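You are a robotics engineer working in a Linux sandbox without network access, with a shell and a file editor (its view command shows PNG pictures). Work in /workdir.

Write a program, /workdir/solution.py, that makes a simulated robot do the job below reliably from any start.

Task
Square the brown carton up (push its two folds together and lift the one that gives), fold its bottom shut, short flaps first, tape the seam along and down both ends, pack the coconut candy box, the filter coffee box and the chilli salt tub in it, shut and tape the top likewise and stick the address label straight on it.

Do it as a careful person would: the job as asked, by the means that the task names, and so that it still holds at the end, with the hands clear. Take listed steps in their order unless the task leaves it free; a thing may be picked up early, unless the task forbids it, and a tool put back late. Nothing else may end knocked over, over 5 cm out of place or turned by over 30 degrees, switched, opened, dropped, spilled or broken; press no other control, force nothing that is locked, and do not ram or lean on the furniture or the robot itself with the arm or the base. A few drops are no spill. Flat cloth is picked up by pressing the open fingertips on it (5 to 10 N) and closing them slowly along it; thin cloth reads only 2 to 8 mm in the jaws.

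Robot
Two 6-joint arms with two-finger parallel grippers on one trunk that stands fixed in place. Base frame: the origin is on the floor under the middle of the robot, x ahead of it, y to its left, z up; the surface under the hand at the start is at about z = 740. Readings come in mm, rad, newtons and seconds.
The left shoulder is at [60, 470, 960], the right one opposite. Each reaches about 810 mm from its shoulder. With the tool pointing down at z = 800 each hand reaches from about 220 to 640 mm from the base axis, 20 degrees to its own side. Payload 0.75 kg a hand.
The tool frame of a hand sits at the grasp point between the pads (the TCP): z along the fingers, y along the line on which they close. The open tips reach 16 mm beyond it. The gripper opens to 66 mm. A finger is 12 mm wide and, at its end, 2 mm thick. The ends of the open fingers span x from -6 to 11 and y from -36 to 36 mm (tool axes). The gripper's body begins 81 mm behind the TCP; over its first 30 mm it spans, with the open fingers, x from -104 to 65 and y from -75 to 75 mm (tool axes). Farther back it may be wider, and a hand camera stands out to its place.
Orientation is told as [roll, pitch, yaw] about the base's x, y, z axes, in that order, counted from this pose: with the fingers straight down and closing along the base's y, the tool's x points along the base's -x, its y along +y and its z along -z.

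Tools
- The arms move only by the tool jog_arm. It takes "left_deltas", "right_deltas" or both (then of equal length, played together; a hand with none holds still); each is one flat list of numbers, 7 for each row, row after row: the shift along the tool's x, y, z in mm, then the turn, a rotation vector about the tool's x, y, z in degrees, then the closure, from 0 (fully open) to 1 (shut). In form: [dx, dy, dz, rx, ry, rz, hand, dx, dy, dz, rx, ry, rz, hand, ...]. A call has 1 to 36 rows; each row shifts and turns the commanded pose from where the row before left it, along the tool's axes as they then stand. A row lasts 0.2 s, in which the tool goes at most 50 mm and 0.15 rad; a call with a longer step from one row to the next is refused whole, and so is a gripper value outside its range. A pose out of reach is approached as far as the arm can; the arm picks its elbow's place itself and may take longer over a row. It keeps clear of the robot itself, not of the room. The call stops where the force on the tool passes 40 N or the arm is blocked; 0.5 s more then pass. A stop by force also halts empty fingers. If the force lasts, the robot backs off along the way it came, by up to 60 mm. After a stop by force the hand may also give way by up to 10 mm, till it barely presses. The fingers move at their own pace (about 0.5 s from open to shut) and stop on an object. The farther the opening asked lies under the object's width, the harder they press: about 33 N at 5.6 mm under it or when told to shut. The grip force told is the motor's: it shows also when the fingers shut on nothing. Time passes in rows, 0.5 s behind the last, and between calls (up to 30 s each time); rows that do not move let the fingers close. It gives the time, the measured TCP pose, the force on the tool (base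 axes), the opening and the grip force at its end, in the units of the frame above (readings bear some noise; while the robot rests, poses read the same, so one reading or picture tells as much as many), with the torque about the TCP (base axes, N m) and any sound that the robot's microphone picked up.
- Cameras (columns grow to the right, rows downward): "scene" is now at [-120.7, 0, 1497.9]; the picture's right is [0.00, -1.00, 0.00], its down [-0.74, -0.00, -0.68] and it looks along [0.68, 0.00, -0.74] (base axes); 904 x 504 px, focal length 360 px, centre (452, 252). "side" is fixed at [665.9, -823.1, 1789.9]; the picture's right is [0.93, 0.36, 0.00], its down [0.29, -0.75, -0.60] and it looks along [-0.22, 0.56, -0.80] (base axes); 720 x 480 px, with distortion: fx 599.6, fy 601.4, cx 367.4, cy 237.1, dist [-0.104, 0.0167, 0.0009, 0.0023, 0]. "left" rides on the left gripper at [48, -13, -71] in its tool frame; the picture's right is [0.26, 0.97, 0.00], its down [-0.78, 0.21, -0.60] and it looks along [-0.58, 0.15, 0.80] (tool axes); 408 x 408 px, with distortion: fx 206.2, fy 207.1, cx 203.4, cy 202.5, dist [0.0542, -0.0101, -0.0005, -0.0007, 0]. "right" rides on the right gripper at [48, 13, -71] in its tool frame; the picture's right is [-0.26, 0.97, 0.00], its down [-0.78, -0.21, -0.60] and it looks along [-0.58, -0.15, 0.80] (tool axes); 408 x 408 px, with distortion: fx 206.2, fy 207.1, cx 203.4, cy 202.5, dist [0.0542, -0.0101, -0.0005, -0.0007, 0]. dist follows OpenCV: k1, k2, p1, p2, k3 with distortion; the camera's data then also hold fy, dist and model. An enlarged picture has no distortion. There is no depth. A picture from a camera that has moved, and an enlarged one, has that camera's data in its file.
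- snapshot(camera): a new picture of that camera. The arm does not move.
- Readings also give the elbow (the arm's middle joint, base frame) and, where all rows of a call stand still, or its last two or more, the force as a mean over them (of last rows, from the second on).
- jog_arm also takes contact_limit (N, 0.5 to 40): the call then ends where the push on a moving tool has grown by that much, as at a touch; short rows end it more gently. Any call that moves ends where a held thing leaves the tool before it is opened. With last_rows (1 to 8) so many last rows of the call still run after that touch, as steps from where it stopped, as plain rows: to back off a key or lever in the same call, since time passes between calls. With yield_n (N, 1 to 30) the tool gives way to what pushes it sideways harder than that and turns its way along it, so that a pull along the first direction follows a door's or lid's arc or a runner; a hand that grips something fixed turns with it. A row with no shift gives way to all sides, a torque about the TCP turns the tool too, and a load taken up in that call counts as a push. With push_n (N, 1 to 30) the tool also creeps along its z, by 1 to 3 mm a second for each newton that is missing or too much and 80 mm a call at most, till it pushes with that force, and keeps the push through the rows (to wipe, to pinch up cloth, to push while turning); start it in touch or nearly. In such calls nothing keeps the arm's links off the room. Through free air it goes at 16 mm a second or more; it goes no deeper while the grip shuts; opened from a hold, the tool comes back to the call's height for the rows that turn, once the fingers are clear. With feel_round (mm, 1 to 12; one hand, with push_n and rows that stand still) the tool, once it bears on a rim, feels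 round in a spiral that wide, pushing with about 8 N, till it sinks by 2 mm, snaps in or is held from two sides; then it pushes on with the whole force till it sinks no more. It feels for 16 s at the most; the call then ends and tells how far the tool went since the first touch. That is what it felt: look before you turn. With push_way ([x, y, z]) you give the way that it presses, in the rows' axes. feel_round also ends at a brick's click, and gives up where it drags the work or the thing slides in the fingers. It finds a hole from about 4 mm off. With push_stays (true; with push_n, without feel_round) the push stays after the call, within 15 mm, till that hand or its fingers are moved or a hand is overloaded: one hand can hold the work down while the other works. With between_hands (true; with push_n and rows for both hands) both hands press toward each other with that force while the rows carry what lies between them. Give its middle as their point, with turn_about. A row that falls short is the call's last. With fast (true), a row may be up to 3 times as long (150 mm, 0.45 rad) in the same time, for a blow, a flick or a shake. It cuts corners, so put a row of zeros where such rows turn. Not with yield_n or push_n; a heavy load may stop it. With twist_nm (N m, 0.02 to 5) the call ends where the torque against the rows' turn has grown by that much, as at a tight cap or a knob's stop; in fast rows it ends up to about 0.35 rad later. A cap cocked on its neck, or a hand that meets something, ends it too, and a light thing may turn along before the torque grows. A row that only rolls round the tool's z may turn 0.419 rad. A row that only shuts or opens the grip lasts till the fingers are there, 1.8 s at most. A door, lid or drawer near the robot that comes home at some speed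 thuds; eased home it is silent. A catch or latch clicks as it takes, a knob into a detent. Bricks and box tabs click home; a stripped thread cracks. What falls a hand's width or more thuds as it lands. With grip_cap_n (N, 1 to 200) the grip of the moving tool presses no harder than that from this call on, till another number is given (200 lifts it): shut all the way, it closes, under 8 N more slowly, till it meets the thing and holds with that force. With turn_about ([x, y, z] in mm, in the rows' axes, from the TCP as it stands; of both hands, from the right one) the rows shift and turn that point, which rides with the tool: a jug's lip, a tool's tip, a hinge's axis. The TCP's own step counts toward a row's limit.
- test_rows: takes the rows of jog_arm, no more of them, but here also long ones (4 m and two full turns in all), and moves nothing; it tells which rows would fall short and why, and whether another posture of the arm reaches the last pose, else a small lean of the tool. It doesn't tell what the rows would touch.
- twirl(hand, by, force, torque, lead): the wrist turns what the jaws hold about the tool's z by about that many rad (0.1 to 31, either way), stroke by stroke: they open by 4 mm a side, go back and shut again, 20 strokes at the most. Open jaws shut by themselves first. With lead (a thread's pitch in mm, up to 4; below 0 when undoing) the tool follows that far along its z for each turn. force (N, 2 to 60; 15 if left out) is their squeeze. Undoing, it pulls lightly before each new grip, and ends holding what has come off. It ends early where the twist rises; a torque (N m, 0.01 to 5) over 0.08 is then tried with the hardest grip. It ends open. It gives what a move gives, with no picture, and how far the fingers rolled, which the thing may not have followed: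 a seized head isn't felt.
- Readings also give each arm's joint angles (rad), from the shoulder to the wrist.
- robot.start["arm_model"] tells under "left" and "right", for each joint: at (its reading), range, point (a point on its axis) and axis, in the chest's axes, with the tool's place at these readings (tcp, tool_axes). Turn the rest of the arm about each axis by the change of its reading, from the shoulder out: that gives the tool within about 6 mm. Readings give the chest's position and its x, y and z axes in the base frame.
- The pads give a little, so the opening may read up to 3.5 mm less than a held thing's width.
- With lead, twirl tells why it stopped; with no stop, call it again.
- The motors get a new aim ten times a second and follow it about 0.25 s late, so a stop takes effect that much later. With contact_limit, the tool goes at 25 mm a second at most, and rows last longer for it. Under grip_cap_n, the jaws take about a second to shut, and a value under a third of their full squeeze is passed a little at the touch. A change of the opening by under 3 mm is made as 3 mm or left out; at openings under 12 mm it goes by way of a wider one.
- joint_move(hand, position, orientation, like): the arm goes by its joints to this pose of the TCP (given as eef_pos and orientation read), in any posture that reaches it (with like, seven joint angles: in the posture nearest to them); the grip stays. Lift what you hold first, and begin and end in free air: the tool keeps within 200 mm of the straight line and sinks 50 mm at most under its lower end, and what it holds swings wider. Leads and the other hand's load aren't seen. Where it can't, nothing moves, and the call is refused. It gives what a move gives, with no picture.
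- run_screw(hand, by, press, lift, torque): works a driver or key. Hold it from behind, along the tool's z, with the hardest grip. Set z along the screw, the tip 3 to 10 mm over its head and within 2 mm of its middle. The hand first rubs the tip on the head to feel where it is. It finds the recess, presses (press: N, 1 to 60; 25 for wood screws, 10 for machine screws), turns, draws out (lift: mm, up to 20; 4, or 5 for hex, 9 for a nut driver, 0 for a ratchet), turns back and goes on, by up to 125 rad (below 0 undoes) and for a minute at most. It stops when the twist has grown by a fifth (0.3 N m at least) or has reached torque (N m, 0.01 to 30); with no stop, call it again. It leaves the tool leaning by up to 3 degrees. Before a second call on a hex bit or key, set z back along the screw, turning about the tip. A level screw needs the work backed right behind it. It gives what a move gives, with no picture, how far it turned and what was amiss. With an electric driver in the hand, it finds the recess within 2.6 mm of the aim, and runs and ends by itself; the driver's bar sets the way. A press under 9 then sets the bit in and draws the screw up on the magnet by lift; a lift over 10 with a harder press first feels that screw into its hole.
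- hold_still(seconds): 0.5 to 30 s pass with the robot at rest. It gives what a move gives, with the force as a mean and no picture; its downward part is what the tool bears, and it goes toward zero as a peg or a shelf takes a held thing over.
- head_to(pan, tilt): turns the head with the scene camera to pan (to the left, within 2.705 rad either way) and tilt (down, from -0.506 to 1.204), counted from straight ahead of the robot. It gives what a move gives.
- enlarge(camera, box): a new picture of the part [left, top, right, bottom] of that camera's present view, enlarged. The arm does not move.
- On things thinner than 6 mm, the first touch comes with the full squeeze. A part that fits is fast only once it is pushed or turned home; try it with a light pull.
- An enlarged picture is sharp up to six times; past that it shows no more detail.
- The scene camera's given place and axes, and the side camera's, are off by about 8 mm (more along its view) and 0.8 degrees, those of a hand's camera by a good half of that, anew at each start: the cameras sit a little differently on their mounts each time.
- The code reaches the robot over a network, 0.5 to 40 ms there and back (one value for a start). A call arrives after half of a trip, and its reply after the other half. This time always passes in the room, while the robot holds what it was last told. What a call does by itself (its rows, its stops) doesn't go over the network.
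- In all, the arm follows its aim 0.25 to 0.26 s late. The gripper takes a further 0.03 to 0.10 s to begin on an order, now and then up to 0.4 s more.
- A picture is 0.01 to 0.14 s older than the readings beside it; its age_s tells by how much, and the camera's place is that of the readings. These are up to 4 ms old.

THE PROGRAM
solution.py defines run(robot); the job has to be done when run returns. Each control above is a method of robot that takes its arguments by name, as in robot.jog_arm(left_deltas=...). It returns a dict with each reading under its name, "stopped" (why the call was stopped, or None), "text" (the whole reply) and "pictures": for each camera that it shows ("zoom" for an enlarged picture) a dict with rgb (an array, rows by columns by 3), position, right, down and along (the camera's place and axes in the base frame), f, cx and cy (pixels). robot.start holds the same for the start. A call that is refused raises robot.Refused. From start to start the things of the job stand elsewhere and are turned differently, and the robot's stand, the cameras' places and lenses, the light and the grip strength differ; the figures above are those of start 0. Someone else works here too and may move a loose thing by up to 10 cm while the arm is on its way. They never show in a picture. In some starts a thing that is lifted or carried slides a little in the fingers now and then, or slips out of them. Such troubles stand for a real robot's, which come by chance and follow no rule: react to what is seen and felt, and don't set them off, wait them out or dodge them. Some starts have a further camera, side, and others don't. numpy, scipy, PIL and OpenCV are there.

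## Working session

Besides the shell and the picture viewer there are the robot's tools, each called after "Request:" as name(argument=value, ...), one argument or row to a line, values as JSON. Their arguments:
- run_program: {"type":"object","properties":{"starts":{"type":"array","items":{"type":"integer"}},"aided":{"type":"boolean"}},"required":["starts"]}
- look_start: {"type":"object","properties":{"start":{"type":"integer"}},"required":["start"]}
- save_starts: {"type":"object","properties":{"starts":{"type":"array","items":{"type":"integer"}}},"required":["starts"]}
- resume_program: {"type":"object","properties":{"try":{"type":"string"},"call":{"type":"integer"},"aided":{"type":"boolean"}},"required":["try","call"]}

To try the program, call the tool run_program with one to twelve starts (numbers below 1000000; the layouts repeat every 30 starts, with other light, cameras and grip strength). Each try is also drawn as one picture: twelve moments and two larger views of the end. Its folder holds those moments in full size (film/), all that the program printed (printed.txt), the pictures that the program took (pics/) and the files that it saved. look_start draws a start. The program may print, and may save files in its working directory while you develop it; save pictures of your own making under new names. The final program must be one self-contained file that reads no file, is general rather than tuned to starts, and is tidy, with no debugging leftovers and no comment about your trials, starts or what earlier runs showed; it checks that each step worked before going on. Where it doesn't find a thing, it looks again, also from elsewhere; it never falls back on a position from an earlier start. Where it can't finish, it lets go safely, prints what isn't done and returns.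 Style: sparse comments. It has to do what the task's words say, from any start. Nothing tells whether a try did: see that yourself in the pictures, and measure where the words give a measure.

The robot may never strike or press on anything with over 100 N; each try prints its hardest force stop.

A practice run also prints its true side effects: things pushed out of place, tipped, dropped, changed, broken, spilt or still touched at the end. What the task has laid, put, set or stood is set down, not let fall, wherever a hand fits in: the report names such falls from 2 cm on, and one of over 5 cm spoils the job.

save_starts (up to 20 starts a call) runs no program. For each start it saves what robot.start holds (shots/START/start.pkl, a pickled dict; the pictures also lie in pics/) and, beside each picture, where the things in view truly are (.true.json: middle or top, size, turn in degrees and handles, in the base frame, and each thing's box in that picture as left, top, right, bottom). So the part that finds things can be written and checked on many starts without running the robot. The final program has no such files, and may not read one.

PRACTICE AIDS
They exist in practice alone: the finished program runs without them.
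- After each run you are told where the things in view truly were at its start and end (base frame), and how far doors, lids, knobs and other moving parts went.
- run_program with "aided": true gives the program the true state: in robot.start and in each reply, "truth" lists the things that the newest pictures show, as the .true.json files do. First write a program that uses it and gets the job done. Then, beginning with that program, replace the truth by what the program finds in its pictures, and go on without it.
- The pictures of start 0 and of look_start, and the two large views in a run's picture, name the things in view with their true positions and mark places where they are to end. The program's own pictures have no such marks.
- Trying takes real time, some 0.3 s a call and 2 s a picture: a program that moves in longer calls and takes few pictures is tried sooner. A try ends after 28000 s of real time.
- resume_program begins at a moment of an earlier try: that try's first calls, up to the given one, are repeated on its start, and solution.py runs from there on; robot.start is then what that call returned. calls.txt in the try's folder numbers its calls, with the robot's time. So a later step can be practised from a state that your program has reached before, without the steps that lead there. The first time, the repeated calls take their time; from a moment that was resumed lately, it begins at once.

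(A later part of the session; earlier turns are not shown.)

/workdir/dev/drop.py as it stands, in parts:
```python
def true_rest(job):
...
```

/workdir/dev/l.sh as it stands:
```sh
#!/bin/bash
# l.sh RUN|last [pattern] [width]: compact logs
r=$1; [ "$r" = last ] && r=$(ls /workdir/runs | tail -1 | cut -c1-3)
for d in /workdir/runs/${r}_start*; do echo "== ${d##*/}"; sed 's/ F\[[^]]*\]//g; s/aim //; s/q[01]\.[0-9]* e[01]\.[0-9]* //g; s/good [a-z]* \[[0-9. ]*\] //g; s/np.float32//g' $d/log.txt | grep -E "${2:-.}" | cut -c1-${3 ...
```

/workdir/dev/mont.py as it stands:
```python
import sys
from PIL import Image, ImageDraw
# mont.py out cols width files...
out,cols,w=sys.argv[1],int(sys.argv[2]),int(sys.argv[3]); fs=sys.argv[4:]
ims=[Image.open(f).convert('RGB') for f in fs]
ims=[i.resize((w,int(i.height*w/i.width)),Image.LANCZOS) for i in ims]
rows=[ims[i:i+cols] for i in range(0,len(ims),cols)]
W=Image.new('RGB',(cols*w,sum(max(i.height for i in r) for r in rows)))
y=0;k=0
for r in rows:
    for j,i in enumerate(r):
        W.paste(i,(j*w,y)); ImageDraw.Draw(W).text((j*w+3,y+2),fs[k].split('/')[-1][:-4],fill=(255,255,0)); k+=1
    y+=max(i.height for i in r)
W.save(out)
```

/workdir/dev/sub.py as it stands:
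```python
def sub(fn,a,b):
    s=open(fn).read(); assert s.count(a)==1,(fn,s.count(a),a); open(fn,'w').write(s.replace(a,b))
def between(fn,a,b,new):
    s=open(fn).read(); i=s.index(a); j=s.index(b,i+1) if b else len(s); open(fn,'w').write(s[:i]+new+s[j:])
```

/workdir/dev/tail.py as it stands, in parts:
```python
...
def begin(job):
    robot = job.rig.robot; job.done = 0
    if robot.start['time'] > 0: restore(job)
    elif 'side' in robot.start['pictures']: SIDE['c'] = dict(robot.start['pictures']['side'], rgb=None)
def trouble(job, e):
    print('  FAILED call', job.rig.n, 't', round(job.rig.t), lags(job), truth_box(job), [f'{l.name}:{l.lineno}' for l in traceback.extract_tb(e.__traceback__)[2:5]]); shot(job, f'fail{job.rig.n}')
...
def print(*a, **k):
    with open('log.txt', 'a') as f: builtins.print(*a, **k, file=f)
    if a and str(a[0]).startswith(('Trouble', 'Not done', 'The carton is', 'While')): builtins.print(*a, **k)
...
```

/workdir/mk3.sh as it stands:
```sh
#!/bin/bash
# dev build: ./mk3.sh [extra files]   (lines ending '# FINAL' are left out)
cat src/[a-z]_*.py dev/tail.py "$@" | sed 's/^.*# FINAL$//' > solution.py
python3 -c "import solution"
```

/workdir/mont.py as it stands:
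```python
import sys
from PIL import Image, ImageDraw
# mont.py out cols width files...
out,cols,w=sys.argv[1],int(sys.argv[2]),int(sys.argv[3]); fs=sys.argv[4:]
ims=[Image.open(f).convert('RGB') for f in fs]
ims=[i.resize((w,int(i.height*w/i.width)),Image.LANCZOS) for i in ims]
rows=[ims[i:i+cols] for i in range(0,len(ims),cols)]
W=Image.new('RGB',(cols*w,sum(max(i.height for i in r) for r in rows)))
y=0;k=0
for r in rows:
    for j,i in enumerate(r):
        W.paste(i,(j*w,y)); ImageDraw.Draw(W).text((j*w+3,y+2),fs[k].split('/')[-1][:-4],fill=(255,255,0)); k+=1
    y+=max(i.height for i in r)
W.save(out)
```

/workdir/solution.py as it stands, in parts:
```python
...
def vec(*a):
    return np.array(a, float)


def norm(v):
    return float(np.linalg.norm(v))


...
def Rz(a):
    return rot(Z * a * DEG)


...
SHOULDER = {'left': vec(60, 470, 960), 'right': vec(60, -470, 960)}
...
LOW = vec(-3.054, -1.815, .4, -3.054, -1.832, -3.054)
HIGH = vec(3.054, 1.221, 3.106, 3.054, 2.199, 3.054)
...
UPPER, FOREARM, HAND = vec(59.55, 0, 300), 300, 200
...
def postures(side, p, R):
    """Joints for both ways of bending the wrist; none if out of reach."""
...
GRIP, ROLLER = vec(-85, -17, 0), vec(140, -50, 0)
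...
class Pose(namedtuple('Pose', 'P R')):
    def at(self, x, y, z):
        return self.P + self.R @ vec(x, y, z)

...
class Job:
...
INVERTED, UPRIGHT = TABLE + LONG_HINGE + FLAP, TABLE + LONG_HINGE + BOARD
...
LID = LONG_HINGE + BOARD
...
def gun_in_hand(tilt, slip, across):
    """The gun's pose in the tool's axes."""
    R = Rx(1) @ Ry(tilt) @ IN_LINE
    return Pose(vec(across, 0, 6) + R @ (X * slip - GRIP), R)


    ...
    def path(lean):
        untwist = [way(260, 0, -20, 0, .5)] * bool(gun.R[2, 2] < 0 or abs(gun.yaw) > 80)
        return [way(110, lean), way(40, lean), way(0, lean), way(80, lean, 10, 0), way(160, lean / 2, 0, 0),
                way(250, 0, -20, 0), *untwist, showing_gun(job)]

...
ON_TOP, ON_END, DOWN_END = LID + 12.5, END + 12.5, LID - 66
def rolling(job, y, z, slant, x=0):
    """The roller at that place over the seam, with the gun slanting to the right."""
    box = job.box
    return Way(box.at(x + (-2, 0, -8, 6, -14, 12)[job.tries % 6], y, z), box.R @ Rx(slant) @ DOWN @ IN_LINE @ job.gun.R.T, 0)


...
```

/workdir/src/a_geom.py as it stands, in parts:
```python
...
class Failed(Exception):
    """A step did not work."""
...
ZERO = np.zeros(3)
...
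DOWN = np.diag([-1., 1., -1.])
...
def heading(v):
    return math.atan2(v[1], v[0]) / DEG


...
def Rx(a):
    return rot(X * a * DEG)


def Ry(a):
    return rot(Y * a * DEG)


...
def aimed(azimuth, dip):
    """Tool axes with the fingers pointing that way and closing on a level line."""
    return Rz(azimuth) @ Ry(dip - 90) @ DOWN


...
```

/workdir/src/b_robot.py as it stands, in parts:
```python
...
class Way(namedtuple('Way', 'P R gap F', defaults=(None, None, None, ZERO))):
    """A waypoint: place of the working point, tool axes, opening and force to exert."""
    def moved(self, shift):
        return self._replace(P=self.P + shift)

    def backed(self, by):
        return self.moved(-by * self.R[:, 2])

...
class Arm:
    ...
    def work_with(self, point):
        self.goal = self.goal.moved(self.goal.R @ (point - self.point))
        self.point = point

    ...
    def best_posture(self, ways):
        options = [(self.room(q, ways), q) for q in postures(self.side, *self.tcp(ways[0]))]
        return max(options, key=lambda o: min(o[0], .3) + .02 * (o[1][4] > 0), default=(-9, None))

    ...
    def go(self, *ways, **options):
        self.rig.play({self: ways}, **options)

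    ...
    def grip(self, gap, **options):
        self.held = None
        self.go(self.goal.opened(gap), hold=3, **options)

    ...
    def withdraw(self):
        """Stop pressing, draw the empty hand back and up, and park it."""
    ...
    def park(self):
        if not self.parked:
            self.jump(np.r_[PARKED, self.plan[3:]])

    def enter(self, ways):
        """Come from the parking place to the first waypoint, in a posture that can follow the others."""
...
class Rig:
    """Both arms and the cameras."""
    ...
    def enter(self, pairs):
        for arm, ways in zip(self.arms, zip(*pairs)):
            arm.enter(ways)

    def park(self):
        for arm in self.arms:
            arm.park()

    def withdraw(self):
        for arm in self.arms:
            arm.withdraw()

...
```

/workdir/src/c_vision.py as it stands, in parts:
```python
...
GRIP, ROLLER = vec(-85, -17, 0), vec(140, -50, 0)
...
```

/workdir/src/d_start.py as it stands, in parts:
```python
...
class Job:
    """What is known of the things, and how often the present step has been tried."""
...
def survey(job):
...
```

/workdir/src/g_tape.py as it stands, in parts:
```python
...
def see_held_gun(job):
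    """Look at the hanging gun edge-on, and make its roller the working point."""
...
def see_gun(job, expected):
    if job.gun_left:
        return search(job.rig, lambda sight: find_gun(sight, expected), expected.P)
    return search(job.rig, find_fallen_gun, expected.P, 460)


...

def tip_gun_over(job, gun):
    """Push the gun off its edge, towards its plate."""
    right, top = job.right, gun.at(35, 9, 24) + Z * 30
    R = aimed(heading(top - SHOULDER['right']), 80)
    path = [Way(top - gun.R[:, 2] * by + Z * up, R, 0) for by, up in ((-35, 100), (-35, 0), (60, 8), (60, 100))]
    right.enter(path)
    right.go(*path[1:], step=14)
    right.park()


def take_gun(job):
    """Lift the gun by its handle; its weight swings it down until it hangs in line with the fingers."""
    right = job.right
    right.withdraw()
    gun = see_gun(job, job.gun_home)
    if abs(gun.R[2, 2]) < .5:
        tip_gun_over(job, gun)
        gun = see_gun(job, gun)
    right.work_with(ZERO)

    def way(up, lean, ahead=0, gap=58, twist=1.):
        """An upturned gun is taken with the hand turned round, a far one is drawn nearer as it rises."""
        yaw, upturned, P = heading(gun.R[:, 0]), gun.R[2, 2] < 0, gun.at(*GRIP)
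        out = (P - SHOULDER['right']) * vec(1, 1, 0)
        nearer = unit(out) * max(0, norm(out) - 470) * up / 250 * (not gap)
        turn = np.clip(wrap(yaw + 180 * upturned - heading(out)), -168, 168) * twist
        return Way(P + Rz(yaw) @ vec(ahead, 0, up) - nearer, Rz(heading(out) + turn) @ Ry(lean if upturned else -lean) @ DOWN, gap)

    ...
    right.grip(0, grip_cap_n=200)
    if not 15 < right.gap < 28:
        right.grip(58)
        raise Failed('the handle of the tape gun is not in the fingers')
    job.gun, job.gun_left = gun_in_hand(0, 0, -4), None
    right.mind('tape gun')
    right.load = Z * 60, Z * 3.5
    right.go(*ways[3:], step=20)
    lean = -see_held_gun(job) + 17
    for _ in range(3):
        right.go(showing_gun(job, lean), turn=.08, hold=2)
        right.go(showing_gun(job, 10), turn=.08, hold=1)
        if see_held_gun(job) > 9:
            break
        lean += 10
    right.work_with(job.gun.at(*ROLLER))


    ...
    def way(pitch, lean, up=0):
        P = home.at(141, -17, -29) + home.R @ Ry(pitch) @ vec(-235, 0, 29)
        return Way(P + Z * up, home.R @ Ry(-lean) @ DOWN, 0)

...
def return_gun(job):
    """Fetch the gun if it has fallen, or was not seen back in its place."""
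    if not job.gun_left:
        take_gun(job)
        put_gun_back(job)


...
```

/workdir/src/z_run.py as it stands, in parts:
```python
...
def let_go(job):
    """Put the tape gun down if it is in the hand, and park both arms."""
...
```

View /workdir/v/a.png

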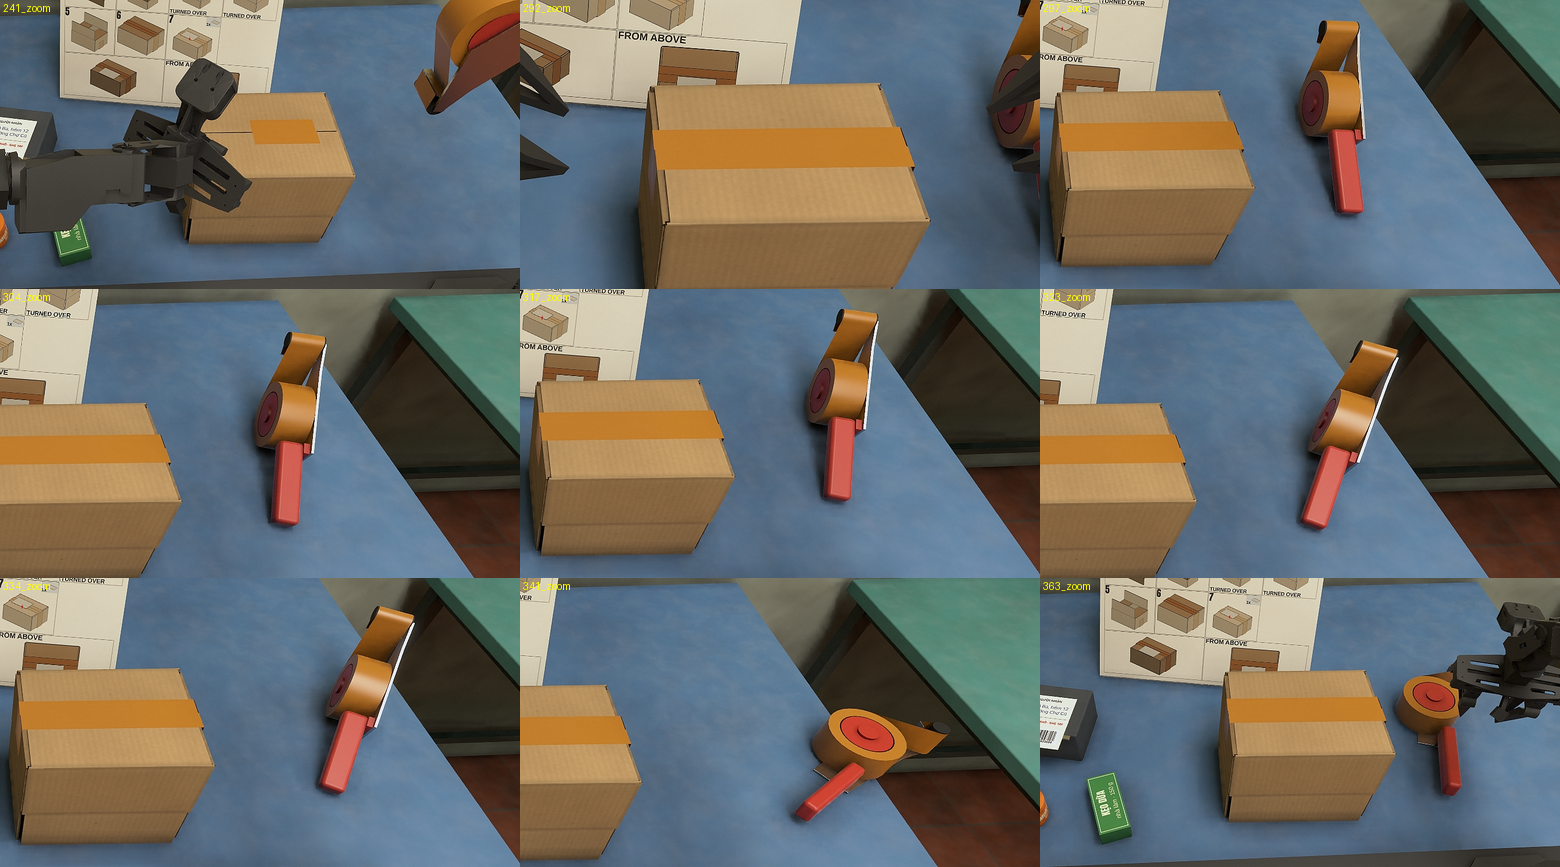

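```bash
cd /workdir && cat > /tmp/reach.py <<'EOF'
import sys; sys.path.insert(0,'/workdir')
from solution import *
class J: pass
job=J(); job.tries=0
st=[(-110, ON_TOP + 45, 38), (ON_END + 22, ON_TOP + 25, 25), (ON_END + 18, LID - 20, 12), (ON_END + 12, DOWN_END, 3),(ON_END - 10, LID + 6, 8),(ON_END + 5, ON_TOP + 20, 15)]
def margin(w):
    pt=job.gun.at(*ROLLER); p=w.P-w.R@pt
    wr=p-w.R[:,2]*HAND-SHOULDER['right']
    qs=postures('right',p,w.R)
    return round(605.8-norm(wr)), (round(max(min((q-LOW).min(),(HIGH-q).min()) for q in qs),2) if qs else None)
for z in (INVERTED,UPRIGHT):
  for x,y,yaw in ((365,-220,0),(365,-205,-6),(410,-205,6)):
    job.box=Pose(vec(x,y,z),Rz(yaw))
    for tilt,slip in ((-5,0),(10,0),(20,0),(30,0),(20,-20),(20,20)):
        job.gun=gun_in_hand(tilt,slip,-3)
        print(z,x,y,yaw,tilt,slip,[margin(rolling(job,*s)) for s in st])
EOF
python3 /tmp/reach.py | head -24; grep -h 'held gun' runs/090_start*/log.txt | sed 's/.*held gun //' | cut -c1-28 | tr '\n' ';'; ls runs/092_start140/pics | grep png | sed -n 52,75p | tr '\n' ' '
```

```text
871 365 -220 0 -5 0 [(100, np.float64(0.15)), (37, np.float64(0.42)), (14, np.float64(0.23)), (1, np.float64(-0.09)), (-6, None), (0, np.float64(-0.15))]
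871 365 -220 0 10 0 [(134, np.float64(0.39)), (66, np.float64(0.71)), (43, np.float64(0.55)), (29, np.float64(0.42)), (22, np.float64(0.34)), (28, np.float64(0.41))]
871 365 -220 0 20 0 [(161, np.float64(0.56)), (87, np.float64(0.88)), (63, np.float64(0.72)), (49, np.float64(0.61)), (43, np.float64(0.55)), (49, np.float64(0.61))]
871 365 -220 0 30 0 [(189, np.float64(0.73)), (108, np.float64(1.01)), (84, np.float64(0.86)), (70, np.float64(0.77)), (65, np.float64(0.73)), (70, np.float64(0.77))]
871 365 -220 0 20 -20 [(176, np.float64(0.62)), (97, np.float64(0.94)), (73, np.float64(0.79)), (60, np.float64(0.69)), (55, np.float64(0.65)), (60, np.float64(0.69))]
871 365 -220 0 20 20 [(145, np.float64(0.49)), (77, np.float64(0.82)), (52, np.float64(0.63)), (38, np.float64(0.51)), (31, np.float64(0.43)), (37, np.float64(0.5))]
871 365 -205 -6 -5 0 [(125, np.float64(0.23)), (31, np.float64(0.44)), (2, np.float64(-0.05)), (-15, None), (-18, None), (-9, None)]
871 365 -205 -6 10 0 [(158, np.float64(0.46)), (58, np.float64(0.68)), (27, np.float64(0.4)), (9, np.float64(0.15)), (7, np.float64(0.1)), (16, np.float64(0.26))]
871 365 -205 -6 20 0 [(183, np.float64(0.63)), (76, np.float64(0.81)), (45, np.float64(0.57)), (27, np.float64(0.4)), (25, np.float64(0.38)), (34, np.float64(0.47))]
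871 365 -205 -6 30 0 [(209, np.float64(0.81)), (94, np.float64(0.93)), (63, np.float64(0.72)), (45, np.float64(0.58)), (45, np.float64(0.57)), (53, np.float64(0.64))]
871 365 -205 -6 20 -20 [(198, np.float64(0.71)), (84, np.float64(0.86)), (54, np.float64(0.65)), (37, np.float64(0.5)), (36, np.float64(0.49)), (45, np.float64(0.57))]
871 365 -205 -6 20 20 [(167, np.float64(0.56)), (67, np.float64(0.74)), (35, np.float64(0.48)), (17, np.float64(0.27)), (14, np.float64(0.22)), (23, np.float64(0.35))]
871 410 -205 6 -5 0 [(48, np.float64(0.08)), (3, np.float64(0.0)), (-15, None), (-25, None), (-34, None), (-29, None)]
871 410 -205 6 10 0 [(86, np.float64(0.38)), (38, np.float64(0.51)), (19, np.float64(0.29)), (8, np.float64(0.12)), (-1, None), (4, np.float64(0.02))]
871 410 -205 6 20 0 [(115, np.float64(0.57)), (62, np.float64(0.71)), (43, np.float64(0.55)), (32, np.float64(0.45)), (23, np.float64(0.35)), (28, np.float64(0.4))]
871 410 -205 6 30 0 [(146, np.float64(0.77)), (87, np.float64(0.88)), (67, np.float64(0.75)), (56, np.float64(0.66)), (48, np.float64(0.6)), (53, np.float64(0.64))]
871 410 -205 6 20 -20 [(130, np.float64(0.64)), (72, np.float64(0.78)), (53, np.float64(0.64)), (42, np.float64(0.54)), (35, np.float64(0.48)), (39, np.float64(0.51))]
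871 410 -205 6 20 20 [(100, np.float64(0.51)), (52, np.float64(0.63)), (32, np.float64(0.45)), (21, np.float64(0.33)), (11, np.float64(0.18)), (16, np.float64(0.26))]
794 365 -220 0 -5 0 [(155, np.float64(0.35)), (89, np.float64(0.7)), (59, np.float64(0.61)), (39, np.float64(0.52)), (42, np.float64(0.45)), (51, np.float64(0.51))]
794 365 -220 0 10 0 [(193, np.float64(0.58)), (121, np.float64(0.98)), (90, np.float64(0.87)), (69, np.float64(0.76)), (72, np.float64(0.71)), (81, np.float64(0.78))]
794 365 -220 0 20 0 [(222, np.float64(0.74)), (143, np.float64(1.15)), (111, np.float64(1.02)), (89, np.float64(0.88)), (93, np.float64(0.87)), (103, np.float64(0.93))]
794 365 -220 0 30 0 [(253, np.float64(0.91)), (164, np.float64(1.29)), (131, np.float64(1.11)), (110, np.float64(0.92)), (115, np.float64(0.99)), (124, np.float64(1.07))]
794 365 -220 0 20 -20 [(237, np.float64(0.81)), (150, np.float64(1.21)), (119, np.float64(1.05)), (98, np.float64(0.86)), (103, np.float64(0.93)), (112, np.float64(1.0))]
794 365 -220 0 20 20 [(207, np.float64(0.68)), (135, np.float64(1.09)), (102, np.float64(0.96)), (81, np.float64(0.84)), (82, np.float64(0.8)), (93, np.float64(0.87))]
[-12.8 10.9 -3.4] 0.93 [-55.;[5 10.9 -4.8] 0.96 [15.8 -37;[21.2 16.5 -7] 0.94 [80.5 -3;[-13.2 9.4 -5.1] 0.93 [-58.8;[10 10.5 -7] 0.95 [33.9 -37 ;[-17.5 8.2 -6.8] 0.95 [-77 -;[7 12.8 -7.8] 0.96 [21.2 -37;[21.2 16.5 -9.6] 0.95 [77.9 ;[-19.2 6.8 -6.1] 0.96 [-82.5;[10 11.2 -8.1] 0.96 [32.9 -3;[-16.8 9.8 -4.4] 0.95 [-72 -;[16 12.8 -7.8] 0.96 [57.8 -3;[-16.8 9.4 -5.9] 0.96 [-73.4;[15.5 12.8 -8.3] 0.96 [55.2 ;[-23 4.5 -5.5] 0.96 [-95.2 -;[16 6.4 -9.8] 0.86 [54 -36.9;[-21.2 7.1 -7] 0.97 [-91.1 -;[8.5 5.2 -8.5] 0.83 [25.5 -3;[29 15.8 -11.3] 0.87 [105.4 ;[-32.5 4.5 -3.6] 0.93 [-126.;[14 10.5 -6.2] 0.95 [50.7 -3;[-26.8 5.6 -7.8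] 0.92 [-111.;[15 11.6 -11.1] 0.96 [50.1 -;[-33 16.1 7.4] 0.95 [-123.9 ;[15 13.5 3.3] 0.95 [65 -37 2;[-27 4.5 -6.2] 0.94 [-110.4 ;[10 12 -9.2] 0.97 [31.9 -37.;[-26 9.8 -6.1] 0.91 [-109 -3;[14 16.5 -10] 0.96 [48.4 -37;[-29 9 -5.5] 0.92 [-118.9 -3;[21 19.5 -10.4] 0.94 [77.2 -;[-27 12 -5.5] 0.93 [-113.1 -;[17.2 17.2 -8.5] 0.95 [63.3 ;[-25 12.8 -5.5] 0.92 [-106 -;[17 18.8 -8.9] 0.96 [62.4 -3;[-23 9 -4] 0.94 [-95.4 -36.8;[1.5 11.2 -5.1] 0.96 [1.1 -3;[10.2 12.8 -6.2] 0.97 [36.1 ;[-30 5.2 -4.2] 0.95 [-119.3 ;[17 11.2 -6.6] 0.97 [62.4 -3;[-15.5 8.6 -5.1] 0.96 [-67.6;[11 7.5 -7.6] 0.93 [36.8 -37;[-15.5 10.5 -5.7] 0.96 [-68.;[9 9 -7] 0.93 [29.6 -37 236.;[25 18 -9.2] 0.9 [93.4 -36.8;[-18 6 -6.2] 0.93 [-77.6 -36;[7 3.8 -8.5] 0.8 [19.4 -37 2;[27 13.9 -10] 0.89 [98.4 -36;[-15.5 6.8 -6.6] 0.96 [-68.6;[16.5 12.8 -10.6] 0.96 [57 -;[-13.8 9.4 -7] 0.96 [-62.7 -;[8 10.9 -9.4] 0.96 [23.4 -37;[23 16.9 -11.9] 0.92 [82.6 -;[-14 10.9 -4.4] 0.95 [-61.4 ;[12 12 -7] 0.96 [42.3 -37 23;[-13.8 11.2 -4.6] 0.96 [-60.;[12 15 -6.8] 0.96 [43.1 -37.;216_zoom.png 222_zoom.png 225_zoom.png 226_zoom.png 240_zoom.png 246_zoom.png 266_zoom.png 272_zoom.png 278_zoom.png 279_zoom.png 283_zoom.png 289_zoom.png 292_zoom.png 293_zoom.png 300_zoom.png 348_zoom.png 357_zoom.png 358_zoom.png 359_zoom.png 360_zoom.png 361_zoom.png 371_zoom.png 379_zoom.png 385_zoom.png 
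```

```bash
cd /workdir/runs/092_start140/pics && python3 /workdir/mont.py /workdir/v/a.png 3 420 206_zoom.png 2{12,16,22,25,26,40,46,66}_zoom.png 2>/dev/null || (ls | grep png | sed -n 48,60p | tr '\n' ' '; python3 /workdir/mont.py /workdir/v/a.png 3 420 $(ls *.png | sed -n 50,58p))
```

```text
193_zoom.png 198_zoom.png 208_zoom.png 212_zoom.png 216_zoom.png 222_zoom.png 225_zoom.png 226_zoom.png 240_zoom.png 246_zoom.png 266_zoom.png 272_zoom.png 278_zoom.png 
```

View /workdir/v/a.png

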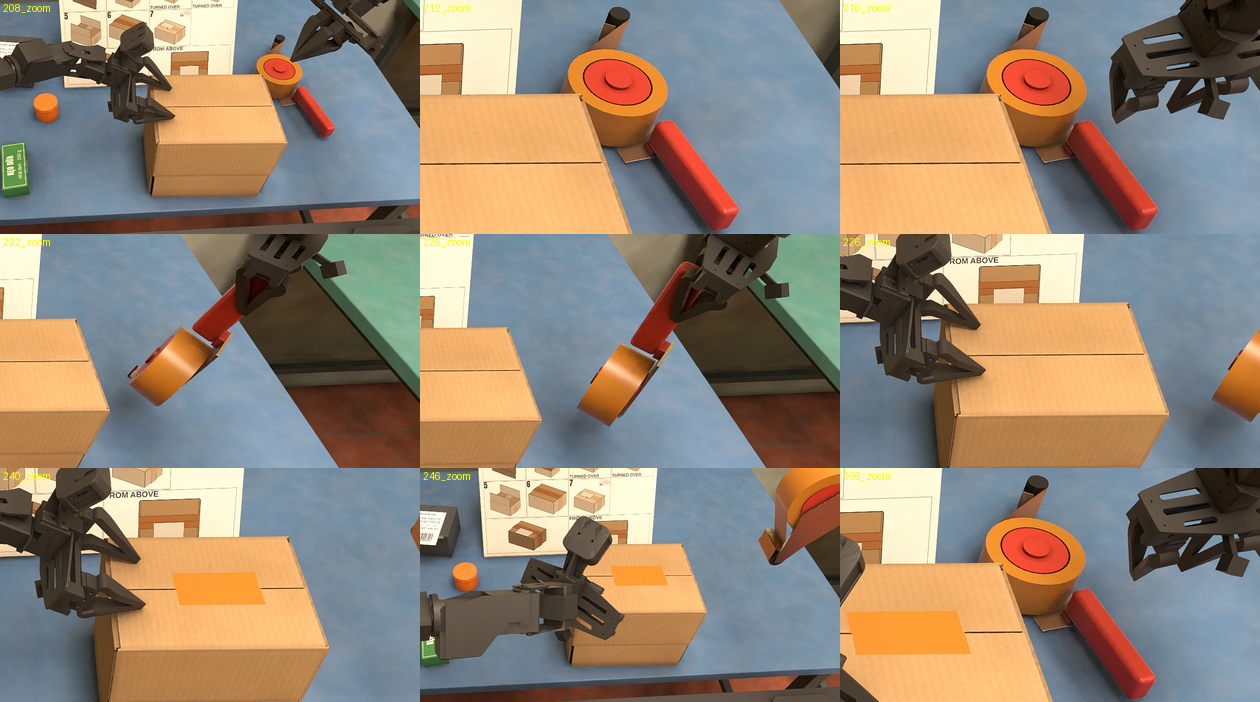

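```bash
cd /workdir && cat > /tmp/ed3.py <<'EOF'
import sys; sys.path.insert(0,'dev')
from sub import *
between('src/g_tape.py', "def tip_gun_over(job, gun):", "def take_gun(job):", '''def tip_gun_over(job, gun):
    """Press on top of the roll and draw it towards the plate, until the gun falls off its edge."""
    right, top = job.right, gun.at(35, 9, -4) + Z * 54
    R = aimed(heading(top - SHOULDER['right']), 80)
    path = [Way(top - gun.R[:, 2] * by + Z * up, R, 0, -Z * force)
            for by, up, force in ((0, 90, 0), (0, 20, 0), (0, 0, 0), (0, 0, 6), (45, 0, 6), (90, -17, 3), (90, 90, 0))]
    right.enter(path)
    right.go(*path[1:], step=12)
    right.park()
    gun = see_gun(job, gun)
    if abs(gun.R[2, 2]) < .5:
        raise Failed('the tape gun stays on its edge')
    return gun


def reaches_left_end(job):
    """Whether the gun is tilted far enough in the fingers for that."""
    ways = [rolling(job, ON_END + 12, DOWN_END, 3), rolling(job, ON_END - 10, LID + 6, 8)]
    return job.right.best_posture([way.moved(-way.R @ job.gun.at(*ROLLER)) for way in ways])[0] > .27


''')
sub('src/g_tape.py', """        tip_gun_over(job, gun)
        gun = see_gun(job, gun)
""", """        gun = tip_gun_over(job, gun)
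""")
sub('src/g_tape.py', "if see_held_gun(job) > 9:", "if see_held_gun(job) > 9 and reaches_left_end(job):")
sub('src/g_tape.py', "lean = -see_held_gun(job) + 17", "lean = 17 - see_held_gun(job)")
EOF
python3 /tmp/ed3.py; ./mk3.sh dev/drop.py; dev/l.sh 091 'TRUE|Trouble' 130 | head -70
```

```text
== 091_start60
TRUE 72 [366 -315 798] yaw -56 up [0.33 -0.94 0.02] seen (array([46, -70, -6]), 168)
TRUE 80 [267 -373 769] yaw -103 up [0 0 1] seen (array([-2, -8, 0]), 0)
Trouble the tape gun has slipped out of the fingers
TRUE 96 [258 -364 769] yaw -98 up [0 0 1] seen (array([-1, -8, 0]), 1)
TRUE 129 [459 -499 827] yaw -85 up [-0.93 0.36 0] seen None
TRUE 137 [609 -502 767] yaw -127 up [0.06 0.04 -1] seen (array([-10, -8, 5]), 6)
Trouble the right arm has no way through [[664.0, -452.0, 876.0], [664.0, -452.0, 766.0], [658.0, -461.0, 846.0], [664.0, -452.0, 
TRUE 143 [609 -502 767] yaw -127 up [0.06 0.04 -1] seen (array([-7, -8, 5]), 5)
Trouble the right arm has no way through [[666.0, -453.0, 876.0], [666.0, -453.0, 766.0], [661.0, -461.0, 846.0], [666.0, -453.0, 
TRUE 149 [609 -502 767] yaw -127 up [0.06 0.04 -1] seen (array([-7, -8, 5]), 5)
Trouble the right arm has no way through [[666.0, -453.0, 876.0], [666.0, -453.0, 766.0], [661.0, -461.0, 846.0], [666.0, -453.0, 
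TRUE 155 [609 -502 767] yaw -127 up [0.06 0.04 -1] seen (array([-8, -9, 5]), 5)
Trouble the right arm has no way through [[666.0, -453.0, 876.0], [666.0, -453.0, 766.0], [660.0, -461.0, 846.0], [666.0, -453.0, 
TRUE 161 [609 -502 767] yaw -127 up [0.06 0.04 -1] seen (array([-7, -8, 5]), 5)
Trouble the right arm has no way through [[666.0, -453.0, 876.0], [666.0, -453.0, 766.0], [661.0, -461.0, 846.0], [666.0, -453.0, 
TRUE 167 [609 -502 767] yaw -127 up [0.06 0.04 -1] seen (array([-7, -9, 5]), 4)
Trouble the right arm has no way through [[666.0, -453.0, 876.0], [666.0, -453.0, 766.0], [661.0, -462.0, 846.0], [666.0, -453.0, 
TRUE 173 [609 -502 767] yaw -127 up [0.06 0.04 -1] seen (array([-9, -8, 5]), 5)
Trouble the right arm has no way through [[665.0, -453.0, 876.0], [665.0, -453.0, 766.0], [659.0, -461.0, 846.0], [665.0, -453.0, 
TRUE 179 [609 -502 767] yaw -127 up [0.06 0.04 -1] seen (array([-7, -8, 5]), 5)
Trouble the right arm has no way through [[666.0, -453.0, 876.0], [666.0, -453.0, 766.0], [661.0, -461.0, 846.0], [666.0, -453.0, 
== 091_start65
TRUE 77 [447 -487 789] yaw -36 up [0.35 -0.94 0] seen (array([1, 2, 0]), 1)
TRUE 85 [366 -583 769] yaw -55 up [0 0 1] seen (array([2, 0, 0]), 0)
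TRUE 111 [401 -469 992] yaw 93 up [-0.92 0.39 -0.02] seen (array([-52, 437, -284]), 128)
TRUE 119 [401 -469 992] yaw 93 up [-0.92 0.39 -0.02] seen (array([-46, 438, -289]), 141)
Trouble the right arm has no way through [[403.0, -517.0, 1174.0], [403.0, -517.0, 1064.0], [402.0, -507.0, 1144.0], [403.0, -517.
TRUE 126 [401 -469 992] yaw 93 up [-0.92 0.39 -0.02] seen (array([-46, 437, -289]), 141)
TRUE 134 [401 -469 992] yaw 93 up [-0.92 0.39 -0.02] seen (array([-45, 439, -289]), 140)
Trouble the right arm has no way through [[403.0, -517.0, 1174.0], [403.0, -517.0, 1064.0], [402.0, -507.0, 1144.0], [403.0, -517.
TRUE 141 [401 -469 992] yaw 93 up [-0.92 0.39 -0.02] seen (array([-54, 437, -284]), 127)
TRUE 149 [401 -469 992] yaw 93 up [-0.92 0.39 -0.02] seen (array([-46, 440, -289]), 140)
Trouble the right arm has no way through [[403.0, -517.0, 1174.0], [403.0, -517.0, 1064.0], [402.0, -507.0, 1144.0], [403.0, -517.
TRUE 156 [401 -469 992] yaw 93 up [-0.92 0.39 -0.02] seen (array([-48, 438, -289]), 141)
TRUE 164 [401 -469 992] yaw 93 up [-0.92 0.39 -0.02] seen (array([-46, 439, -289]), 140)
Trouble the right arm has no way through [[403.0, -517.0, 1174.0], [403.0, -517.0, 1064.0], [402.0, -507.0, 1144.0], [403.0, -517.
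TRUE 171 [401 -469 992] yaw 93 up [-0.92 0.39 -0.02] seen (array([-53, 437, -284]), 126)
TRUE 179 [401 -469 992] yaw 93 up [-0.92 0.39 -0.02] seen (array([-46, 440, -289]), 140)
Trouble the right arm has no way through [[403.0, -517.0, 1174.0], [403.0, -517.0, 1064.0], [402.0, -507.0, 1144.0], [403.0, -517.
TRUE 186 [401 -469 992] yaw 93 up [-0.92 0.39 -0.02] seen (array([-47, 437, -289]), 141)
TRUE 194 [401 -469 992] yaw 93 up [-0.92 0.39 -0.02] seen (array([-47, 440, -289]), 140)
Trouble the right arm has no way through [[403.0, -517.0, 1174.0], [403.0, -517.0, 1064.0], [402.0, -507.0, 1144.0], [403.0, -517.
TRUE 201 [401 -469 992] yaw 93 up [-0.92 0.39 -0.02] seen (array([-47, 437, -289]), 141)
TRUE 209 [401 -469 992] yaw 93 up [-0.92 0.39 -0.02] seen (array([-48, 440, -289]), 140)
Trouble the right arm has no way through [[403.0, -517.0, 1174.0], [403.0, -517.0, 1064.0], [402.0, -507.0, 1144.0], [403.0, -517.
== 091_start72
TRUE 72 [343 -236 779] yaw -44 up [0.06 0.04 -1] seen (array([6, 3, 1]), 92)
TRUE 94 [331 -379 777] yaw -103 up [-0.05 -0.01 1] seen (array([14, 1, -13]), 3)
TRUE 124 [385 -532 769] yaw 23 up [0 0 1] seen (array([9, 7, 0]), 1)
TRUE 168 [250 -396 785] yaw 3 up [0.54 -0.82 0.16] seen (array([5, -14, 27]), 172)
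TRUE 177 [258 -436 789] yaw -34 up [0.46 -0.77 0.44] seen (array([130, -43, 16]), 148)
Trouble joint_move was refused: it found no way there; nothing moved
TRUE 191 [258 -436 789] yaw -34 up [0.46 -0.77 0.44] seen (array([1, -14, 11]), 28)
TRUE 199 [251 -456 789] yaw -56 up [0.11 0.76 0.64] seen (array([20, -6, 2]), 50)
Trouble as far as the arm can: row 1
TRUE 214 [251 -456 788] yaw -57 up [0.36 -0.66 0.66] seen (array([17, -3, 0]), 49)
Trouble joint_move was refused: it found no way there; nothing moved
TRUE 228 [251 -456 788] yaw -57 up [0.36 -0.66 0.66] seen (array([19, -5, 0]), 49)
Trouble joint_move was refused: it found no way there; nothing moved
TRUE 242 [251 -456 788] yaw -57 up [0.35 -0.67 0.66] seen (array([19, -6, -1]), 49)
Trouble joint_move was refused: it found no way there; nothing moved
```

```bash
cd /workdir && cat > dev/edge.py <<'EOF'

def run(robot):
    job = Job(Rig(robot)); begin(job); survey(job)
    job.box = Pose(vec(*job.work[:2], UPRIGHT), np.eye(3)); right = job.right
    for k in range(3):
        try:
            gun = true_rest(job) if k else job.gun_home
            right.withdraw(); right.work_with(ZERO)
            P = gun.at(*GRIP); R = gun.R @ Ry(-15) @ DOWN
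            ways = [Way(P + Z * 100, R, 58), Way(P, R, 58)] + [Way(P + Z * up + gun.R @ Y * s, gun.R @ Rx(-a) @ Ry(-15) @ DOWN, 0) for a, up, s in ((20, 12, 5), (45, 28, 15), (78, 50, 25))]
            right.enter(ways); right.go(ways[1], step=15); right.grip(0, grip_cap_n=200); right.go(*ways[2:], step=15); right.grip(66)
            right.go(right.goal.backed(60).moved(Z * 20), right.goal.backed(70).moved(Z * 150)); right.withdraw(); job.gun_left = None
            for _ in range(2):
                try: return_gun(job)
                except Failed as e: print('Trouble', e); trouble(job, e); let_go(job)
        except Failed as e:
            print('Trouble', e); trouble(job, e); let_go(job)
EOF
./mk3.sh dev/drop.py dev/edge.py
```

```text
(no output)
```

Request:
run_program(
  starts=[25,26,1],
  aided=true,
)

```text
start 25: the program ran to its end; ended at 264 s after 180 calls; force stops 0; side effects: none; picture: runs/093_start25/film.png
truly, at the start (base frame, mm): brown carton middle [418.0, -112.0, 742.0], turned -106.0 degrees; coconut candy box middle [314.0, 84.0, 757.0], turned 15.0 degrees; brown carton inside top [375.0, -100.0, 823.0], turned -106.0 degrees; filter coffee box middle [457.0, 305.0, 760.0], turned -170.0 degrees; chilli salt tub middle [313.0, 211.0, 763.0], turned -9.0 degrees; address label middle [456.0, 190.0, 815.0], turned -101.0 degrees; brown carton front bottom flap middle [330.0, -88.0, 742.0], turned to 0.0 degrees (shut 90.0, open 0.0); brown carton left bottom flap middle [342.0, -60.0, 748.0], turned to 0.0 degrees (shut 90.0, open 0.0); brown carton back bottom flap middle [287.0, -242.0, 751.0], turned to 0.0 degrees (shut 90.0, open 0.0); label feeder middle [481.0, 185.0, 777.0], turned -101.0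 degrees; brown carton left wall middle [427.0, -83.0, 748.0], turned to 2.0 degrees (shut 90.0, open 0.0); brown carton back wall middle [375.0, -266.0, 751.0], turned to 178.0 degrees (shut 90.0, open 0.0); brown carton left top flap middle [511.0, -107.0, 748.0], turned to 0.0 degrees (shut 90.0, open 0.0); brown carton front top flap middle [506.0, -137.0, 742.0], turned to 0.0 degrees (shut 90.0, open 0.0); brown carton back top flap middle [463.0, -291.0, 751.0], turned to 0.0 degrees (shut 90.0, open 0.0); leaflet middle [697.0, -105.0, 873.0], turned -99.0 degrees
truly, at the end (base frame, mm): brown carton middle [418.0, -112.0, 742.0], turned -106.0 degrees; coconut candy box middle [314.0, 84.0, 757.0], turned 15.0 degrees; brown carton inside top [375.0, -100.0, 823.0], turned -106.0 degrees; filter coffee box middle [457.0, 305.0, 760.0], turned -170.0 degrees; chilli salt tub middle [313.0, 211.0, 763.0], turned -9.0 degrees; address label middle [456.0, 190.0, 815.0], turned -101.0 degrees; red tape gun middle [466.0, -511.0, 769.0], turned -18.0 degrees; brown carton right top flap middle [451.0, -319.0, 745.0], turned to -0.0 degrees (shut 90.0, open 0.0); brown carton back top flap middle [463.0, -291.0, 751.0], turned to 0.0 degrees (shut 90.0, open 0.0); brown carton back wall middle [375.0, -266.0, 751.0], turned to 178.0 degrees (shut 90.0, open 0.0); brown carton back bottom flap middle [287.0, -242.0, 751.0], turned to 0.0 degrees (shut 90.0, open 0.0); brown carton front top flap middle [506.0, -137.0, 742.0], turned to 0.0 degrees (shut 90.0, open 0.0); brown carton left top flap middle [511.0, -107.0, 748.0], turned to 0.0 degrees (shut 90.0, open 0.0); brown carton front bottom flap middle [330.0, -88.0, 742.0], turned to 0.0 degrees (shut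 90.0, open 0.0); brown carton left wall middle [427.0, -83.0, 748.0], turned to 2.0 degrees (shut 90.0, open 0.0)
truly, parts that move: brown carton front bottom flap turns from 90 (shut) to 0 (open) degrees: 0 at the start, 0 to 0 on the way, 0 at the end; brown carton left bottom flap turns from 90 (shut) to 0 (open) degrees: 0 at the start, 0 to 0 on the way, 0 at the end; brown carton back bottom flap turns from 90 (shut) to 0 (open) degrees: 0 at the start, 0 to 0 on the way, 0 at the end; brown carton left wall turns from 90 (shut) to 0 (open) degrees: 2 at the start, 2 to 2 on the way, 2 at the end; brown carton back wall turns from 90 (shut) to 0 (open) degrees: 178 at the start, 178 to 178 on the way, 178 at the end; brown carton left top flap turns from 90 (shut) to 0 (open) degrees: 0 at the start, 0 to 0 on the way, 0 at the end; brown carton front top flap turns from 90 (shut) to 0 (open) degrees: 0 at the start, 0 to 0 on the way, 0 at the end; brown carton back top flap turns from 90 (shut) to 0 (open) degrees: 0 at the start, 0 to 0 on the way, 0 at the end

start 26: the program ran to its end; ended at 311 s after 226 calls; force stops 0; side effects: none; picture: runs/093_start26/film.png
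truly, at the start (base frame, mm): coconut candy box middle [573.0, 41.0, 757.0], turned 162.0 degrees; brown carton inside top [405.0, -120.0, 823.0], turned -90.0 degrees; filter coffee box middle [383.0, 49.0, 760.0], turned -111.0 degrees; chilli salt tub middle [466.0, 280.0, 763.0], turned 131.0 degrees; address label middle [555.0, 160.0, 815.0], turned -90.0 degrees; brown carton back bottom flap middle [359.0, -280.0, 751.0], turned to 0.0 degrees (shut 90.0, open 0.0); brown carton front bottom flap middle [359.0, -120.0, 742.0], turned to 0.0 degrees (shut 90.0, open 0.0); brown carton left bottom flap middle [363.0, -90.0, 748.0], turned to 0.0 degrees (shut 90.0, open 0.0); brown carton back wall middle [450.0, -280.0, 751.0], turned to 178.0 degrees (shut 90.0, open 0.0); brown carton left wall middle [450.0, -90.0, 748.0], turned to 2.0 degrees (shut 90.0, open 0.0); brown carton right bottom flap middle [363.0, -310.0, 745.0], turned to -0.0 degrees (shut 90.0, open 0.0); brown carton right wall middle [450.0, -310.0, 745.0], turned to 2.0 degrees (shut 90.0, open 0.0); brown carton back top flap middle [541.0, -280.0, 751.0], turned to 0.0 degrees (shut 90.0, open 0.0); brown carton front top flap middle [541.0, -120.0, 742.0], turned to 0.0 degrees (shut 90.0, open 0.0); brown carton left top flap middle [537.0, -90.0, 748.0], turned to 0.0 degrees (shut 90.0, open 0.0); brown carton right top flap middle [538.0, -310.0, 745.0], turned to -0.0 degrees (shut 90.0, open 0.0)
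truly, at the end (base frame, mm): coconut candy box middle [573.0, 41.0, 757.0], turned 162.0 degrees; brown carton inside top [405.0, -120.0, 823.0], turned -90.0 degrees; filter coffee box middle [383.0, 49.0, 760.0], turned -111.0 degrees; chilli salt tub middle [466.0, 280.0, 763.0], turned 131.0 degrees; address label middle [555.0, 160.0, 815.0], turned -90.0 degrees; red tape gun middle [468.0, -537.0, 769.0], turned 10.0 degrees; brown carton right bottom flap middle [363.0, -310.0, 745.0], turned to -0.0 degrees (shut 90.0, open 0.0); brown carton right wall middle [450.0, -310.0, 745.0], turned to 2.0 degrees (shut 90.0, open 0.0); brown carton back bottom flap middle [359.0, -280.0, 751.0], turned to 0.0 degrees (shut 90.0, open 0.0); brown carton back wall middle [450.0, -280.0, 751.0], turned to 178.0 degrees (shut 90.0, open 0.0); brown carton right top flap middle [538.0, -310.0, 745.0], turned to -0.0 degrees (shut 90.0, open 0.0); brown carton back top flap middle [541.0, -280.0, 751.0], turned to 0.0 degrees (shut 90.0, open 0.0)
truly, parts that move: brown carton back bottom flap turns from 90 (shut) to 0 (open) degrees: 0 at the start, 0 to 0 on the way, 0 at the end; brown carton front bottom flap turns from 90 (shut) to 0 (open) degrees: 0 at the start, 0 to 0 on the way, 0 at the end; brown carton left bottom flap turns from 90 (shut) to 0 (open) degrees: 0 at the start, 0 to 0 on the way, 0 at the end; brown carton back wall turns from 90 (shut) to 0 (open) degrees: 178 at the start, 178 to 178 on the way, 178 at the end; brown carton left wall turns from 90 (shut) to 0 (open) degrees: 2 at the start, 2 to 2 on the way, 2 at the end; brown carton right bottom flap turns from 90 (shut) to 0 (open) degrees: -0 at the start, -0 to -0 on the way,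 -0 at the end; brown carton right wall turns from 90 (shut) to 0 (open) degrees: 2 at the start, 2 to 2 on the way, 2 at the end; brown carton back top flap turns from 90 (shut) to 0 (open) degrees: 0 at the start, 0 to 0 on the way, 0 at the end
Trouble the tape gun stays on its edge
Trouble the tape gun stays on its edge

start 1: the program ran to its end; ended at 57 s after 61 calls; force stops 0; side effects: none; picture: runs/093_start1/film.png
truly, at the start (base frame, mm): brown carton middle [400.0, -120.0, 742.0], turned -90.0 degrees; coconut candy box middle [414.0, 44.0, 757.0], turned -22.0 degrees; brown carton inside top [355.0, -120.0, 823.0], turned -90.0 degrees; filter coffee box middle [310.0, 145.0, 760.0], turned 0.0 degrees; chilli salt tub middle [352.0, 266.0, 763.0], turned 110.0 degrees; address label middle [505.0, 160.0, 815.0], turned -90.0 degrees; label feeder middle [531.0, 160.0, 777.0], turned -90.0 degrees; brown carton back wall middle [400.0, -280.0, 751.0], turned to 178.0 degrees (shut 90.0, open 0.0); brown carton back bottom flap middle [309.0, -280.0, 751.0], turned to 0.0 degrees (shut 90.0, open 0.0); brown carton left wall middle [400.0, -90.0, 748.0], turned to 2.0 degrees (shut 90.0, open 0.0); brown carton front bottom flap middle [309.0, -120.0, 742.0], turned to 0.0 degrees (shut 90.0, open 0.0); brown carton left bottom flap middle [313.0, -90.0, 748.0], turned to 0.0 degrees (shut 90.0, open 0.0); brown carton right wall middle [400.0, -310.0, 745.0], turned to 2.0 degrees (shut 90.0, open 0.0); brown carton right bottom flap middle [313.0, -310.0, 745.0], turned to -0.0 degrees (shut 90.0, open 0.0); brown carton back top flap middle [491.0, -280.0, 751.0], turned to 0.0 degrees (shut 90.0, open 0.0);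 brown carton front top flap middle [491.0, -120.0, 742.0], turned to 0.0 degrees (shut 90.0, open 0.0)
truly, at the end (base frame, mm): brown carton middle [400.0, -120.0, 742.0], turned -90.0 degrees; coconut candy box middle [414.0, 44.0, 757.0], turned -22.0 degrees; brown carton inside top [355.0, -120.0, 823.0], turned -90.0 degrees; filter coffee box middle [310.0, 145.0, 760.0], turned 0.0 degrees; chilli salt tub middle [352.0, 266.0, 763.0], turned 110.0 degrees; address label middle [505.0, 160.0, 815.0], turned -90.0 degrees; red tape gun middle [419.0, -536.0, 769.0], turned 10.0 degrees
truly, parts that move: brown carton back wall turns from 90 (shut) to 0 (open) degrees: 178 at the start, 178 to 178 on the way, 178 at the end; brown carton back bottom flap turns from 90 (shut) to 0 (open) degrees: 0 at the start, 0 to 0 on the way, 0 at the end; brown carton left wall turns from 90 (shut) to 0 (open) degrees: 2 at the start, 2 to 2 on the way, 2 at the end; brown carton front bottom flap turns from 90 (shut) to 0 (open) degrees: 0 at the start, 0 to 0 on the way, 0 at the end; brown carton left bottom flap turns from 90 (shut) to 0 (open) degrees: 0 at the start, 0 to 0 on the way, 0 at the end; brown carton right wall turns from 90 (shut) to 0 (open) degrees: 2 at the start, 2 to 2 on the way, 2 at the end; brown carton right bottom flap turns from 90 (shut) to 0 (open) degrees: -0 at the start, -0 to -0 on the way, -0 at the end; brown carton back top flap turns from 90 (shut) to 0 (open) degrees: 0 at the start, 0 to 0 on the way, 0 at the end
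Trouble the right arm has no way through [[330.0, -563.0, 869.0], [330.0, -563.0, 769.0], [329.0, -558.0, 781.0], [327.0, -548.0, 797.0], [326.0, -538.0, 819.0]]
Trouble the right arm has no way through [[338.0, -568.0, 869.0], [338.0, -568.0, 769.0], [337.0, -563.0, 781.0], [336.0, -553.0, 797.0], [334.0, -543.0, 819.0]]
Trouble the right arm has no way through [[338.0, -568.0, 869.0], [338.0, -568.0, 769.0], [337.0, -563.0, 781.0], [336.0, -553.0, 797.0], [334.0, -543.0, 819.0]]
```

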